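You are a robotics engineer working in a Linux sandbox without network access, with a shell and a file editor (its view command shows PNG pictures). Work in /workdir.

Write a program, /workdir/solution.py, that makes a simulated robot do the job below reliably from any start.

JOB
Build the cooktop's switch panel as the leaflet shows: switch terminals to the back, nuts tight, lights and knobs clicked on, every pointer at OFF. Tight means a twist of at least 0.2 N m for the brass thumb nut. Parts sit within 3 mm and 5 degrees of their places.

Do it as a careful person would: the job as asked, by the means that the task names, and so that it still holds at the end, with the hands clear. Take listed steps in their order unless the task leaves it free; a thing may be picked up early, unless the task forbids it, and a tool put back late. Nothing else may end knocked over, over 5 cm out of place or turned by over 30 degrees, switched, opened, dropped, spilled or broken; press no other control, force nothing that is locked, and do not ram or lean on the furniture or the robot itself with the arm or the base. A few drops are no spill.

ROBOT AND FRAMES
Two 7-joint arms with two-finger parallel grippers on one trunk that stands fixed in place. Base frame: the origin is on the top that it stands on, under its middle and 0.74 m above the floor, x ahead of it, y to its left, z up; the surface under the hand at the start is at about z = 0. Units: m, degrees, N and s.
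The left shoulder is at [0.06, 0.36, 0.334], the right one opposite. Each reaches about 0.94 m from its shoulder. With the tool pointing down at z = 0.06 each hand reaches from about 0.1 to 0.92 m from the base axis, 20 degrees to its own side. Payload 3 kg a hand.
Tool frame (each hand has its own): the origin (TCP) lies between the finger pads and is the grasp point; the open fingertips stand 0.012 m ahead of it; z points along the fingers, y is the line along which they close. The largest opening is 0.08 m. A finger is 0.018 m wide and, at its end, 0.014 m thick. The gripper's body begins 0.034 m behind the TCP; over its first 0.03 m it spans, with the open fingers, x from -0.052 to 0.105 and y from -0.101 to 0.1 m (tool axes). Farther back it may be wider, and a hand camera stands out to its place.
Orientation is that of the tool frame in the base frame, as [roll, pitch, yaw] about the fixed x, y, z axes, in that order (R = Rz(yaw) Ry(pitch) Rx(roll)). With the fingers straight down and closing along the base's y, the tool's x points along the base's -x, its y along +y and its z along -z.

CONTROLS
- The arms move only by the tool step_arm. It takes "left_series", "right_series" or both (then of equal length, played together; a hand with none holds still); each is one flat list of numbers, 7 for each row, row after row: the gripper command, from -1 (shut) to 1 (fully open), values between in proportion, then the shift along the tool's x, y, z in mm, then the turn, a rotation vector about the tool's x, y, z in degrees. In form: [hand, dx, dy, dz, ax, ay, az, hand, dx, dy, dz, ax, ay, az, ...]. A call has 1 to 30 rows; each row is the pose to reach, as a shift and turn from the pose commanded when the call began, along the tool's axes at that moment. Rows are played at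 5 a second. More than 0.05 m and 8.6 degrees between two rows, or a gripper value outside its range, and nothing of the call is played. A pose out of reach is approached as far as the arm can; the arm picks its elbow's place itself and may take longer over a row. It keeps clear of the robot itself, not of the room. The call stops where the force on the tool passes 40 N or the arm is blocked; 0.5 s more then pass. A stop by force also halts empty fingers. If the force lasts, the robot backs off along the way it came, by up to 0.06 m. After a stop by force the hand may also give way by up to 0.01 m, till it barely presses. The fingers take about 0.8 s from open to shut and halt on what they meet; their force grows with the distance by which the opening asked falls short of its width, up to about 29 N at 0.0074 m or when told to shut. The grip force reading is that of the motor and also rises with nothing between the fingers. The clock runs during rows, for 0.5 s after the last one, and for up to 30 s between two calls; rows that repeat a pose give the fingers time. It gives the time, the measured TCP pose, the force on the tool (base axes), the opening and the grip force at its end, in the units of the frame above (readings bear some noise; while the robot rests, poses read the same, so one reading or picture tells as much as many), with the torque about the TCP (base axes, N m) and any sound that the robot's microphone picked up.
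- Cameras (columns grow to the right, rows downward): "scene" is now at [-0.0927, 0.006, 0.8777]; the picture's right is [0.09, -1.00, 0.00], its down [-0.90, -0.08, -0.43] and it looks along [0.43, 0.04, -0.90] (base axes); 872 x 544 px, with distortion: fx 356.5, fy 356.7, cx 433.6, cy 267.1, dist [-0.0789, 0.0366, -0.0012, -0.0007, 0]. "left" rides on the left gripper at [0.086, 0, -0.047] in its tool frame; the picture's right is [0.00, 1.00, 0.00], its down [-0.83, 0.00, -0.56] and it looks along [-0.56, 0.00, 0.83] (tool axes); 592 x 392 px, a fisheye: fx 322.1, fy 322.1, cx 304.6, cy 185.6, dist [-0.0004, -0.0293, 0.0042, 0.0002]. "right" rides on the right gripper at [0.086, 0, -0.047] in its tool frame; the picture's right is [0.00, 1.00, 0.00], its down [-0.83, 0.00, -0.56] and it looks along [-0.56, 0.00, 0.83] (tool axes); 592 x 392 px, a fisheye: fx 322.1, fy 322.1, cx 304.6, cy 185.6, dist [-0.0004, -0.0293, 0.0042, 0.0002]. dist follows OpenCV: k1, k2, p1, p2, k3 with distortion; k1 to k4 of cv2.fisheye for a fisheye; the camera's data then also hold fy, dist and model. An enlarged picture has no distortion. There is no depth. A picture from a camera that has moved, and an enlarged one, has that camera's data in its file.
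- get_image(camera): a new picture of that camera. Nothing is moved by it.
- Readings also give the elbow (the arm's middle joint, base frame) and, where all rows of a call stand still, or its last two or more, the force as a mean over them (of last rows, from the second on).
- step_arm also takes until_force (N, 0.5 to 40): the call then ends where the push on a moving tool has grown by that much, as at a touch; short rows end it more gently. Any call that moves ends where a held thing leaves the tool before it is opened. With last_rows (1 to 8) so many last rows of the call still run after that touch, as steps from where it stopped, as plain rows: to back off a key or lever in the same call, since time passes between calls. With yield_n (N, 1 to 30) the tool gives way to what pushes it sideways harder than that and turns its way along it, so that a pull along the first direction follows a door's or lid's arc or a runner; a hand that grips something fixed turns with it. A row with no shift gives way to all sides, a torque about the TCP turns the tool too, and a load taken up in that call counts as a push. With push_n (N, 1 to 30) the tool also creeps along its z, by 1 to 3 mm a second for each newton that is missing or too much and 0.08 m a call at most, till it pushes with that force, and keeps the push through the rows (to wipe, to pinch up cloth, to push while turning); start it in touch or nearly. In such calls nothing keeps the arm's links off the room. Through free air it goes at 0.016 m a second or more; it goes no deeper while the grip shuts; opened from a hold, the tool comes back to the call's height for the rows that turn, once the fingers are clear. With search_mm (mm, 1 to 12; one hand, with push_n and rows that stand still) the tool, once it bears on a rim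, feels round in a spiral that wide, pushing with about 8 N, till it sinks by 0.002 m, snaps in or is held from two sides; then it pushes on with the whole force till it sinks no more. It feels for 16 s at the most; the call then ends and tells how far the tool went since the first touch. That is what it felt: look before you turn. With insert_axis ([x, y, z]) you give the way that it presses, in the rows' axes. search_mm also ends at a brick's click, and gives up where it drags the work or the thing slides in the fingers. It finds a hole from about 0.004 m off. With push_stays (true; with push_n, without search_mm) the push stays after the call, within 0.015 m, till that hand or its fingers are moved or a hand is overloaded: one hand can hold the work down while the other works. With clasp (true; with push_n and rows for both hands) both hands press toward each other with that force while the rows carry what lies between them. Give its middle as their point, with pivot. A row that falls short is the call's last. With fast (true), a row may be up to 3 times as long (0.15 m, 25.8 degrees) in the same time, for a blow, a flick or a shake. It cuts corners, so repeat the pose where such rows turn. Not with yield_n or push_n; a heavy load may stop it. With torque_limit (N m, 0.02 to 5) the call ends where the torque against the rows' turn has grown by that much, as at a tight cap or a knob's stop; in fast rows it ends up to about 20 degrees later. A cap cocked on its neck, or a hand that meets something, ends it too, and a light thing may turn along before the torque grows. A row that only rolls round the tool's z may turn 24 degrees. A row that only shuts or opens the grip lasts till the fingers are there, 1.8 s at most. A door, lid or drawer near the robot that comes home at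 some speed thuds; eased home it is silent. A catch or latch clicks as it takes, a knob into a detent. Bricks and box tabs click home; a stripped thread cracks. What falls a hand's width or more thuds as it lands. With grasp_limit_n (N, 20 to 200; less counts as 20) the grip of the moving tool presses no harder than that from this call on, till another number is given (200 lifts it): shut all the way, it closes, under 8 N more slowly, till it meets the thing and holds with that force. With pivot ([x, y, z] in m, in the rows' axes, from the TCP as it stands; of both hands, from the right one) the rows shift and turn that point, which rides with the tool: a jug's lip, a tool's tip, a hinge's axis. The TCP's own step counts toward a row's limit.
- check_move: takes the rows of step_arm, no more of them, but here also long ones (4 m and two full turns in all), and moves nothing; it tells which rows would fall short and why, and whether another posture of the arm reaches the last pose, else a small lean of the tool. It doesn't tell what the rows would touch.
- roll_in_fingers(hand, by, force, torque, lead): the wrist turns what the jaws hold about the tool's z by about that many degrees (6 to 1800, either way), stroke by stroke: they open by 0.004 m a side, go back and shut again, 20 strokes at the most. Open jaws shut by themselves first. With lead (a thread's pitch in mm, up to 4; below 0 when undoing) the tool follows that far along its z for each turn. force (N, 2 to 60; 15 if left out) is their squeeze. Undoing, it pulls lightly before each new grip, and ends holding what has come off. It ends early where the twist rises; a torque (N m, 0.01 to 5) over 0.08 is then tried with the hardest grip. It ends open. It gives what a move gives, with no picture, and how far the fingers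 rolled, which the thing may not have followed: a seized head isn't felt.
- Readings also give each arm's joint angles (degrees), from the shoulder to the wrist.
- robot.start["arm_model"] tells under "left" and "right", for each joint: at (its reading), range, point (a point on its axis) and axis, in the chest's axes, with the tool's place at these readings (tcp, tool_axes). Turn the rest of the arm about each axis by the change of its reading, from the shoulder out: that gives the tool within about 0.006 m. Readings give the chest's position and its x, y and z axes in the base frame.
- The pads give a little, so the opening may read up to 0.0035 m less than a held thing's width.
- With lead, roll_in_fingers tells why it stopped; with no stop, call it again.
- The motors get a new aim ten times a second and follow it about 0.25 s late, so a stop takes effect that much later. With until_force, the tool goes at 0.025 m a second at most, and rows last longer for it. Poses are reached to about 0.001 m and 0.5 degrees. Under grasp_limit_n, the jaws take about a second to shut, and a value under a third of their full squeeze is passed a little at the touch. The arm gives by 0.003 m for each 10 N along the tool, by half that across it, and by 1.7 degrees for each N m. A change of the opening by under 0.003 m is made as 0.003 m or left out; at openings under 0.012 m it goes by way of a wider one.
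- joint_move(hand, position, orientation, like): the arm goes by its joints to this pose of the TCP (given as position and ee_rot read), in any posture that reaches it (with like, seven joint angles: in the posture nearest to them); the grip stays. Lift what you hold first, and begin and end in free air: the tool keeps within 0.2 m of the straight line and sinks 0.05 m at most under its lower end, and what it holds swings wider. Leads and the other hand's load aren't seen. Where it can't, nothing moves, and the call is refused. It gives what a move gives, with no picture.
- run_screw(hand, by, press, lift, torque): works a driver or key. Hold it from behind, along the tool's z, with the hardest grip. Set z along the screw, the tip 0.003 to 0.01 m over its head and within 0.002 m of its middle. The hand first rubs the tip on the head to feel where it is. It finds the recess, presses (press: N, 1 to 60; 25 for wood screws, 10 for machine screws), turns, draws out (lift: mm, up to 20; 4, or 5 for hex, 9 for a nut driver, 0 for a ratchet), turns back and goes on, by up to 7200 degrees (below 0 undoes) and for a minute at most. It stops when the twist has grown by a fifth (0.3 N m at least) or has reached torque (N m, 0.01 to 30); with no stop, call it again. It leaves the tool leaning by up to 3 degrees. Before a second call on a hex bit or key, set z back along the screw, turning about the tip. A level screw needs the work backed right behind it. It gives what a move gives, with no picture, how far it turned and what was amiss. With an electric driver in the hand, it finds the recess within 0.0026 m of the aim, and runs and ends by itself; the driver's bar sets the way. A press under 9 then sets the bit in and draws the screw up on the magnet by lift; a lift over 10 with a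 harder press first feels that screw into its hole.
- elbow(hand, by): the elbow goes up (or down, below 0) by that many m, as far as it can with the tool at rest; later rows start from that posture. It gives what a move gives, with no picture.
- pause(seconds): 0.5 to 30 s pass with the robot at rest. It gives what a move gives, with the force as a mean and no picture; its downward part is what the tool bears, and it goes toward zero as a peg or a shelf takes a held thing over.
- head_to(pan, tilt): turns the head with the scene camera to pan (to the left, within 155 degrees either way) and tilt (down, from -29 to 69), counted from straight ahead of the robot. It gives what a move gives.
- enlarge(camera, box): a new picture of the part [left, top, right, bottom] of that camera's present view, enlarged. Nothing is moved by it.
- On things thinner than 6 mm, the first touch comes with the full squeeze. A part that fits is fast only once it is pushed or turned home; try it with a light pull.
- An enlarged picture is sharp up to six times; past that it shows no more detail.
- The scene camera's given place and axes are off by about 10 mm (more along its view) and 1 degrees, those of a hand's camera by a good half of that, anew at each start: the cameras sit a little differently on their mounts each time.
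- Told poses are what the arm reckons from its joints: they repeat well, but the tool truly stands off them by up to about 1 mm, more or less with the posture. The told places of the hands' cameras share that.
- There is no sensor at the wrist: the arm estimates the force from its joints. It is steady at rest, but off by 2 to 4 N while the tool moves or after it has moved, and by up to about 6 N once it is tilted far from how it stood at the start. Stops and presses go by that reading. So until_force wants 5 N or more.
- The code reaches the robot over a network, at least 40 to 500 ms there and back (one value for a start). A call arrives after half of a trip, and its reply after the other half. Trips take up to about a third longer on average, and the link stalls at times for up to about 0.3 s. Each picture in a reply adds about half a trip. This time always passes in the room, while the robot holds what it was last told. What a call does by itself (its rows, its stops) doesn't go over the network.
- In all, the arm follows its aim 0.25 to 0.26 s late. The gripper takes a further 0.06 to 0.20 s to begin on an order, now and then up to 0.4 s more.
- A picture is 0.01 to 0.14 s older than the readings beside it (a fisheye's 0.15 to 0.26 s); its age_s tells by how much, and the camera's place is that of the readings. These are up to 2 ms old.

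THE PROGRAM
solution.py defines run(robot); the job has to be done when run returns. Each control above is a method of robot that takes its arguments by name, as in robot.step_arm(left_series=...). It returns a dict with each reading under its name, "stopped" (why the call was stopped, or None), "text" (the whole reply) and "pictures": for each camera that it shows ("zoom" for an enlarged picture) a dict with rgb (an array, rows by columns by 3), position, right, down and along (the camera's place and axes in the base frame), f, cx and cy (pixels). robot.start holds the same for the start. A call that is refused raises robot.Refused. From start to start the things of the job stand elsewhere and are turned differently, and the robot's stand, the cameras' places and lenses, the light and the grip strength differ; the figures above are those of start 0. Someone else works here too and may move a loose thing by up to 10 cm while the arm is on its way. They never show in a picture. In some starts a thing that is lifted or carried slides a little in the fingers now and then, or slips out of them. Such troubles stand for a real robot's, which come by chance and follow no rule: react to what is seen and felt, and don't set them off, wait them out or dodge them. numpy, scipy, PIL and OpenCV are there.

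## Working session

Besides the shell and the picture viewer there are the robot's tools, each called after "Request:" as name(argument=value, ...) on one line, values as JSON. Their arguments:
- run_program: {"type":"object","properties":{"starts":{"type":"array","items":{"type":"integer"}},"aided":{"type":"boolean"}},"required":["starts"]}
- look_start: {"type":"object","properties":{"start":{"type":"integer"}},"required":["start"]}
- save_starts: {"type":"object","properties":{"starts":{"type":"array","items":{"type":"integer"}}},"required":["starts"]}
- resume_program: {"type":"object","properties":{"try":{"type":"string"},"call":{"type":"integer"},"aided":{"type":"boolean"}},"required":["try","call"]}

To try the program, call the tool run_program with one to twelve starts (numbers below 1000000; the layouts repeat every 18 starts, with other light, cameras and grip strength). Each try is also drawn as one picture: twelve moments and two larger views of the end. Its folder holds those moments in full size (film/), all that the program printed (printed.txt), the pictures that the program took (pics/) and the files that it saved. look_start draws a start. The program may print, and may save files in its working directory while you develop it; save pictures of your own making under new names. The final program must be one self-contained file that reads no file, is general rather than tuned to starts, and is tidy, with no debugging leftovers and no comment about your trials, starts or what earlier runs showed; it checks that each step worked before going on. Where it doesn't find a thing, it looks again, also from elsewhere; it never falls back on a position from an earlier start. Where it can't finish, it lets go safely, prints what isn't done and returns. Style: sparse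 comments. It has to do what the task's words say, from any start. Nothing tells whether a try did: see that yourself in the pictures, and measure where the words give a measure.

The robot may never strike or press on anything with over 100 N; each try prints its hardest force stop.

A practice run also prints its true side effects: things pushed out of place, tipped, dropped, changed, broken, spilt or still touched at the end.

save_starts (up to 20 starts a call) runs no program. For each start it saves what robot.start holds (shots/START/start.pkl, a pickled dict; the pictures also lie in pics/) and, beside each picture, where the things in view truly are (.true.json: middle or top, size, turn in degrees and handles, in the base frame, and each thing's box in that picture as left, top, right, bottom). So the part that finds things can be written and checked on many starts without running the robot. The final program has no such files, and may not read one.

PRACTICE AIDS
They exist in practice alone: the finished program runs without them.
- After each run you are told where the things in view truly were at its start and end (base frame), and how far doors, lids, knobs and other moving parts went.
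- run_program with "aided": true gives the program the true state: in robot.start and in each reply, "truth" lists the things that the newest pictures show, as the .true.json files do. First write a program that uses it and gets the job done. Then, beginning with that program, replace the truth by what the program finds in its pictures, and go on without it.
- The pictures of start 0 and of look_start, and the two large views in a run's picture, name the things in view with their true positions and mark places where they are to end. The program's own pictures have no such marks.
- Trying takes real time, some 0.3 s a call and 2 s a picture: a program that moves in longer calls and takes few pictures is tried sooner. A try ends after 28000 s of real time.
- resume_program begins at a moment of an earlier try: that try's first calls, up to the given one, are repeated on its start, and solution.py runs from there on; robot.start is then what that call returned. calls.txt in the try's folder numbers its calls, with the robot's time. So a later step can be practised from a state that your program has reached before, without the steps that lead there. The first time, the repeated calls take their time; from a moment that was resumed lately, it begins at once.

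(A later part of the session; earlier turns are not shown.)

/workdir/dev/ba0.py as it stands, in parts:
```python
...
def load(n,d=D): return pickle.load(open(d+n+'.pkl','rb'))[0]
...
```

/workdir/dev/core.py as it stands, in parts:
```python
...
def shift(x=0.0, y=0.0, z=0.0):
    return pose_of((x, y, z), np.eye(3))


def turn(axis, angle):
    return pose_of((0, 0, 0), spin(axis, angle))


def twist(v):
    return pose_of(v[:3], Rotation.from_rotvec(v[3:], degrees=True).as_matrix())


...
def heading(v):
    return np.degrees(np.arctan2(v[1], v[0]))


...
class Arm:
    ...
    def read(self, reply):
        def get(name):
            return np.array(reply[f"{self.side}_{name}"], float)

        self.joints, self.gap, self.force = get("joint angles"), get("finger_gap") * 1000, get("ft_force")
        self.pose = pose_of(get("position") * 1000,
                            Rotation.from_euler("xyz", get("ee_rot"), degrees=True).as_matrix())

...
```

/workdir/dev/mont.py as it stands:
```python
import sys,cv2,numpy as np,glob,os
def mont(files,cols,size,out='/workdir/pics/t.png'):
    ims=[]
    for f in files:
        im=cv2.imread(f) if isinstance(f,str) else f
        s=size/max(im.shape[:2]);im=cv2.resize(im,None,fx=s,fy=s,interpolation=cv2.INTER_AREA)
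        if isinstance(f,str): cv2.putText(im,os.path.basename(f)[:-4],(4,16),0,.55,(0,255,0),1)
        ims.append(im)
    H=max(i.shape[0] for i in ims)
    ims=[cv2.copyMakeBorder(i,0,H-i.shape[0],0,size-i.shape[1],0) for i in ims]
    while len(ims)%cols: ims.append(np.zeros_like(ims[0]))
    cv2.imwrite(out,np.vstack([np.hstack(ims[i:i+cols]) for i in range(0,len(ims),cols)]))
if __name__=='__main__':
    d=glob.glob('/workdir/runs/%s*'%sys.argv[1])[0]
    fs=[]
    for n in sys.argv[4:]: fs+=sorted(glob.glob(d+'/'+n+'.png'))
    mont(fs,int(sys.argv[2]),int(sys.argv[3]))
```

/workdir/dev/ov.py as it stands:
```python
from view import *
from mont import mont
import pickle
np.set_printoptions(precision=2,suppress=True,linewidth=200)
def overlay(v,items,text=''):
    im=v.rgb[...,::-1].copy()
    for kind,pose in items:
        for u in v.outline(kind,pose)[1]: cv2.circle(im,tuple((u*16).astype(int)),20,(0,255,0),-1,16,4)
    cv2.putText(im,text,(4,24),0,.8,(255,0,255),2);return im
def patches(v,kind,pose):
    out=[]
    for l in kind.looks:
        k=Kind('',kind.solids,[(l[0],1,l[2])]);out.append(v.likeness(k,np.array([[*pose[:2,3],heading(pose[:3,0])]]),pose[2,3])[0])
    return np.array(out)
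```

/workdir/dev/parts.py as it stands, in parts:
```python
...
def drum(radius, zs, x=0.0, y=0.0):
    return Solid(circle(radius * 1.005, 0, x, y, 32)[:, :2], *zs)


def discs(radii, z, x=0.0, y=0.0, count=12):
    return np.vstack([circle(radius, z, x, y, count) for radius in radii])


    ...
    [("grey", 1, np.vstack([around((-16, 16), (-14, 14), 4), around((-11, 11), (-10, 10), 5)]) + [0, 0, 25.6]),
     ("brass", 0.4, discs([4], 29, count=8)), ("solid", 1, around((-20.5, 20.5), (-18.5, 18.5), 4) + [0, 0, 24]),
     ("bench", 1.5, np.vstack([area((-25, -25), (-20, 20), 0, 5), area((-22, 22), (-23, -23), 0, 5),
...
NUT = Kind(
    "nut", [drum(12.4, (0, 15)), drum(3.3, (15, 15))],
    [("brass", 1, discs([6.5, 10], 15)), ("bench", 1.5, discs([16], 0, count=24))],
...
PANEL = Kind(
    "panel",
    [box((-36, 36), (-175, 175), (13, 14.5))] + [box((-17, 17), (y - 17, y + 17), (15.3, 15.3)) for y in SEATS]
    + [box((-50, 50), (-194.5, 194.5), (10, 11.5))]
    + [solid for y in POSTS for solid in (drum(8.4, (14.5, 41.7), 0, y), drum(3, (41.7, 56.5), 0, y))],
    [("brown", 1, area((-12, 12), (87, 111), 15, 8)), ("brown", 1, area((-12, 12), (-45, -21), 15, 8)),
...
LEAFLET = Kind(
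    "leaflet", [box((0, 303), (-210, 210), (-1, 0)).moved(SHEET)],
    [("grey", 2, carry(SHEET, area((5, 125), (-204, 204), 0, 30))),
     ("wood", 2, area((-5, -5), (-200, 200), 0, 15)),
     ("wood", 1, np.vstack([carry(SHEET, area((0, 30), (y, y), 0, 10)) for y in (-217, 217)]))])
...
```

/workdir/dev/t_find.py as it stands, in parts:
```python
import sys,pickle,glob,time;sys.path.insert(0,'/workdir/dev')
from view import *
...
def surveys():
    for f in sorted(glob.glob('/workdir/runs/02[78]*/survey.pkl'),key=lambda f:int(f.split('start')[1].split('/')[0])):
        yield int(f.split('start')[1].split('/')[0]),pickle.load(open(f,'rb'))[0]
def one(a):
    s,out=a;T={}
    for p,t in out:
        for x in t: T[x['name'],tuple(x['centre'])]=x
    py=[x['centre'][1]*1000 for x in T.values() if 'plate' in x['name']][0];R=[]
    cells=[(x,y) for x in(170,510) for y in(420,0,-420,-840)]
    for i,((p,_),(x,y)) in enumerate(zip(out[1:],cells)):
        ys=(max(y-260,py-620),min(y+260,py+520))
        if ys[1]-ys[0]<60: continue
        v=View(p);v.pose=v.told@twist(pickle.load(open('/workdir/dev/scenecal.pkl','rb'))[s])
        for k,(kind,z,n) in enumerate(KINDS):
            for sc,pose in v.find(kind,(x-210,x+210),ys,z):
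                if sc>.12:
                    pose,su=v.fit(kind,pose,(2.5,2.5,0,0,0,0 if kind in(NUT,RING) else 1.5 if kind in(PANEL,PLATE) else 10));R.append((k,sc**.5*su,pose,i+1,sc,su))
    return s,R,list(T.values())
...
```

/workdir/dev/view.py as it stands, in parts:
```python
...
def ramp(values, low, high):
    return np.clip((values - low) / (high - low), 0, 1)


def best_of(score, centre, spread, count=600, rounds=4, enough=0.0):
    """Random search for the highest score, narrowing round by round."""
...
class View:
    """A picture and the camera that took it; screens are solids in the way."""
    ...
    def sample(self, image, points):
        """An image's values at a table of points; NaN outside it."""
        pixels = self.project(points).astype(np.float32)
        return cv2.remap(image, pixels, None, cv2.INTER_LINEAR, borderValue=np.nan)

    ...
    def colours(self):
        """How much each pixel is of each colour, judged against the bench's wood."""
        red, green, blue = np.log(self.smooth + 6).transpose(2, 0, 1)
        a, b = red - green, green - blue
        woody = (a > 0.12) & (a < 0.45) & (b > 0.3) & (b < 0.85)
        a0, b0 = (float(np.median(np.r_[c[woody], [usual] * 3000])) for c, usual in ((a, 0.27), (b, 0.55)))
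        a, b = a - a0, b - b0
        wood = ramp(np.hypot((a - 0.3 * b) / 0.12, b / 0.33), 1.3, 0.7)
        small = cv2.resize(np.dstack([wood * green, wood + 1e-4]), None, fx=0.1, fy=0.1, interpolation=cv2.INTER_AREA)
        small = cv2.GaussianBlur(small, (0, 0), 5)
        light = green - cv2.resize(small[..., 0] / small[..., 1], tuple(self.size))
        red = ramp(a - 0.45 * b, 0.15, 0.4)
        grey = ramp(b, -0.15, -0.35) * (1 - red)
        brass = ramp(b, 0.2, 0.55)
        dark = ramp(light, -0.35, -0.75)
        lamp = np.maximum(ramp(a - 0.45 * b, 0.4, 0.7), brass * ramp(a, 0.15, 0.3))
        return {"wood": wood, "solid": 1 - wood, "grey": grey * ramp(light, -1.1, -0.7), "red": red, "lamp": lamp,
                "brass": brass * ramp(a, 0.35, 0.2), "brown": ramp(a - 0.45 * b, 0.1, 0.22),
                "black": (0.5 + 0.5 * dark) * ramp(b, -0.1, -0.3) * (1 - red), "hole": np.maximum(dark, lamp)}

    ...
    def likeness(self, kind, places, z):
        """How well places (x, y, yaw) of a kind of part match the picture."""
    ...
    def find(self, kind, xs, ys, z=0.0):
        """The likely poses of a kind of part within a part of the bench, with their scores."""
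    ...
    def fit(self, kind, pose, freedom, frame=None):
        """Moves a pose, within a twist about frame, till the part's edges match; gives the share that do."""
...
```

View /workdir/pics/t.png

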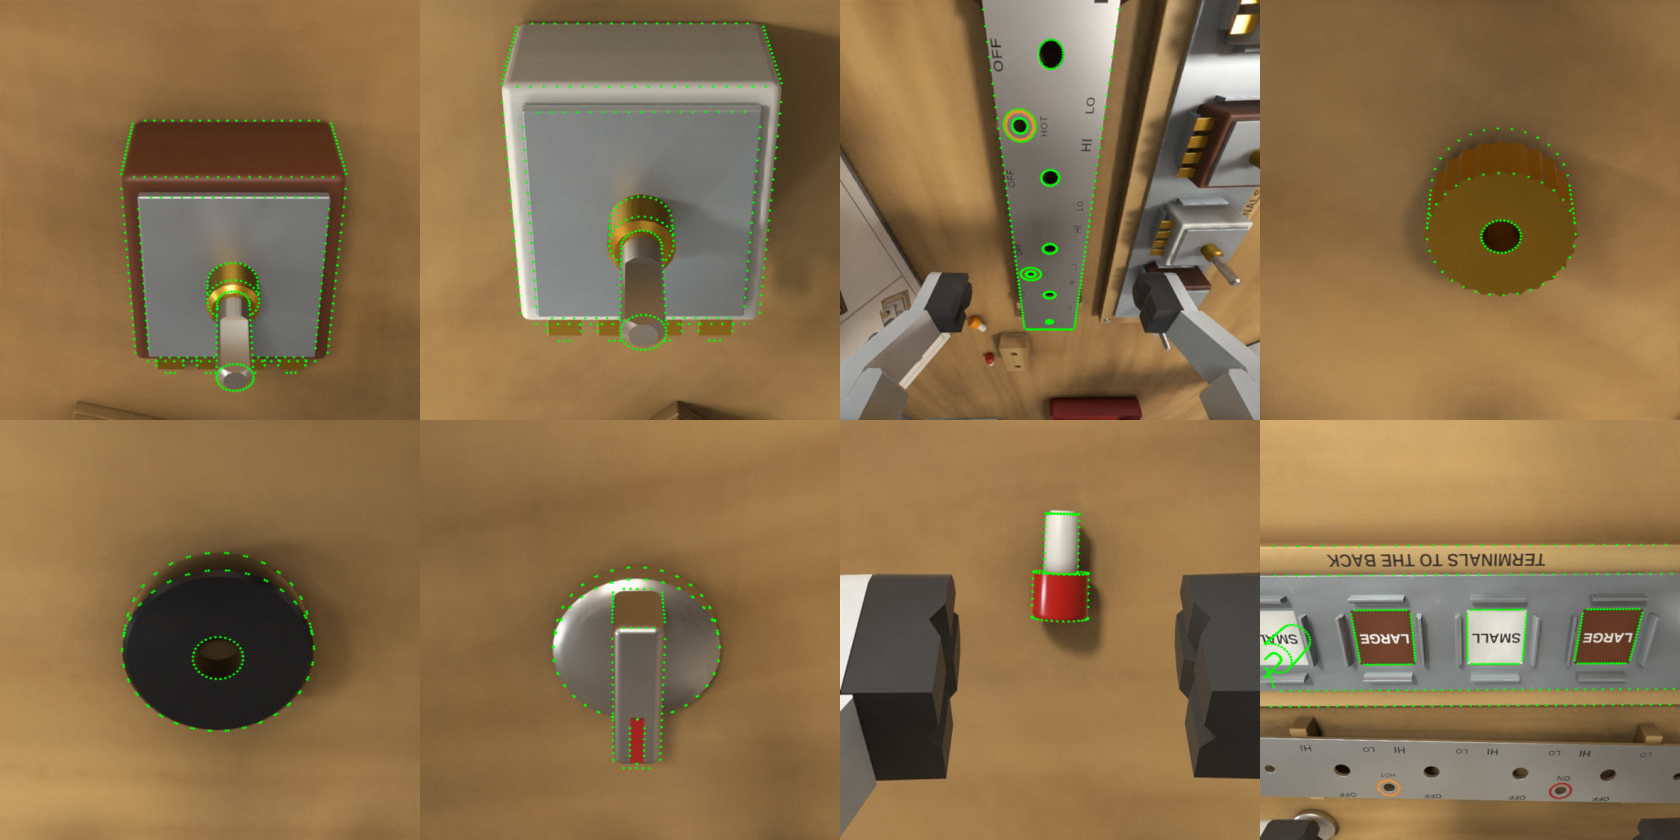

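```bash
cd /workdir; python3 - <<'E'
s=open('/workdir/dev/parts.py').read()
s=s.replace('''     ("brass", 0.4, discs([4], 29, count=8)), ("solid"''','''     ("solid"''')
s=s.replace('[drum(12.4, (0, 15)), drum(3.3, (15, 15))]','[drum(12.4, (4, 15)), drum(7, (0, 4)), drum(3.3, (15, 15))]')
open('/workdir/dev/parts.py','w').write(s)
s=open('/workdir/dev/view.py').read()
s=s.replace("brass = ramp(b, 0.2, 0.55)","brass = ramp(b, 0.15, 0.42)")
open('/workdir/dev/view.py','w').write(s)
E
cat > /tmp/t.py <<'E'
import sys;sys.path.insert(0,'/workdir/dev')
from ov import *
from t_find import *
cal=pickle.load(open('/workdir/dev/scenecal.pkl','rb'));ims=[];PAN={}
for s,out in surveys():
    v=View(out[0][0]);v.pose=v.told@twist(cal[s])
    H=v.find(PANEL,(100,600),(-900,600));pan,su=v.fit(PANEL,H[0][1],(3,3,0,0,0,2))
    b,sc=best_of(lambda t:v.likeness(LEAFLET,t,0),np.r_[pan[0,3]+260,pan[1,3],0],(110,150,15),4000,5)
    L,su2=v.fit(LEAFLET,shift(*b[:2])@turn('z',b[2]),(6,8,0,0,0,2));PAN[s]=(pan,L)
    G=np.stack([*np.meshgrid(np.arange(600,950,2.),pan[1,3]+np.arange(-520,-380,10.)),np.zeros((14,175))],-1);w=np.nanmedian(v.sample(v.colours['wood'],G),0)
    G=np.stack([*np.meshgrid(np.arange(330,480,10.),pan[1,3]-np.arange(500,900,2.),indexing='ij'),np.zeros((15,200))],-1);e=np.nanmedian(v.sample(v.colours['wood'],G),0)
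    print(s,'panel',np.round([h[0] for h in H[:2]],2),pan[:2,3].round(),round(heading(pan[:3,0]),1),'leaf',round(sc,2),round(su2,2),b.round(),L[:2,3].round(),round(heading(L[:3,0]),1),'wall',600+2*np.argmax(w<.5),'edge',-500-2*np.argmax(e<.5))
    if s in(0,2,8,15): ims.append(overlay(v,[(PANEL,pan),(LEAFLET,L)]))
pickle.dump(PAN,open('/workdir/dev/panels.pkl','wb'))
mont(ims,2,700)
E
python3 /tmp/t.py 2>&1 | grep -v -i warn
```

```text
  G=np.stack([*np.meshgrid(np.arange(330,480,10.),pan[1,3]-np.arange(500,900,2.),indexing='ij'),np.zeros((15,200))],-1);e=np.nanmedian(v.sample(v.colours['wood'],G),0)
0 panel [0.44 0.01] [305.  36.] 0.1 leaf 0.96 0.93 [552.  65.  -0.] [553.  64.] -0.0 wall 804 edge -606
1 panel [0.79 0.01] [304. 136.] -0.0 leaf 0.92 0.92 [565. 137.   1.] [565. 136.] 0.5 wall 802 edge -606
2 panel [0.51 0.  ] [ 304. -465.] 0.1 leaf 0.88 0.83 [ 551. -466.   -1.] [ 552. -468.] -0.7 wall 778 edge -604
3 panel [0.7 0. ] [ 304. -165.] 0.2 leaf 0.92 0.94 [ 568. -108.    2.] [ 567. -107.] 1.9 wall 804 edge -604
4 panel [0.56 0.01] [304.  36.] 0.1 leaf 0.95 0.96 [548.  21.   3.] [548.  22.] 3.1 wall 804 edge -606
5 panel [0.74 0.01] [254. -14.] 0.0 leaf 0.92 0.94 [497.  25.  -1.] [497.  25.] -1.6 wall 754 edge -606
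7 panel [0.42 0.  ] [ 305. -265.] 0.2 leaf 0.94 0.94 [ 586. -305.   -1.] [ 587. -304.] -1.0 wall 802 edge -604
8 panel [0.61 0.  ] [ 304. -265.] 0.1 leaf 0.91 0.95 [ 573. -219.   -0.] [ 573. -218.] -0.9 wall 804 edge -602
9 panel [0.46 0.  ] [ 305. -164.] 0.3 leaf 0.91 0.95 [569. -90.  -6.] [569. -89.] -5.8 wall 804 edge -606
10 panel [0.45 0.02] [ 306. -364.] -0.1 leaf 0.91 0.92 [ 577. -371.   -1.] [ 578. -369.] -1.6 wall 800 edge -604
13 panel [0.72 0.01] [ 304. -165.] 0.1 leaf 0.91 0.91 [ 587. -110.    1.] [ 587. -108.] 1.3 wall 804 edge -602
15 panel [0.32 0.  ] [ 306. -465.] -0.1 leaf 0.92 0.94 [ 575. -454.    1.] [ 576. -455.] 0.8 wall 798 edge -600
```

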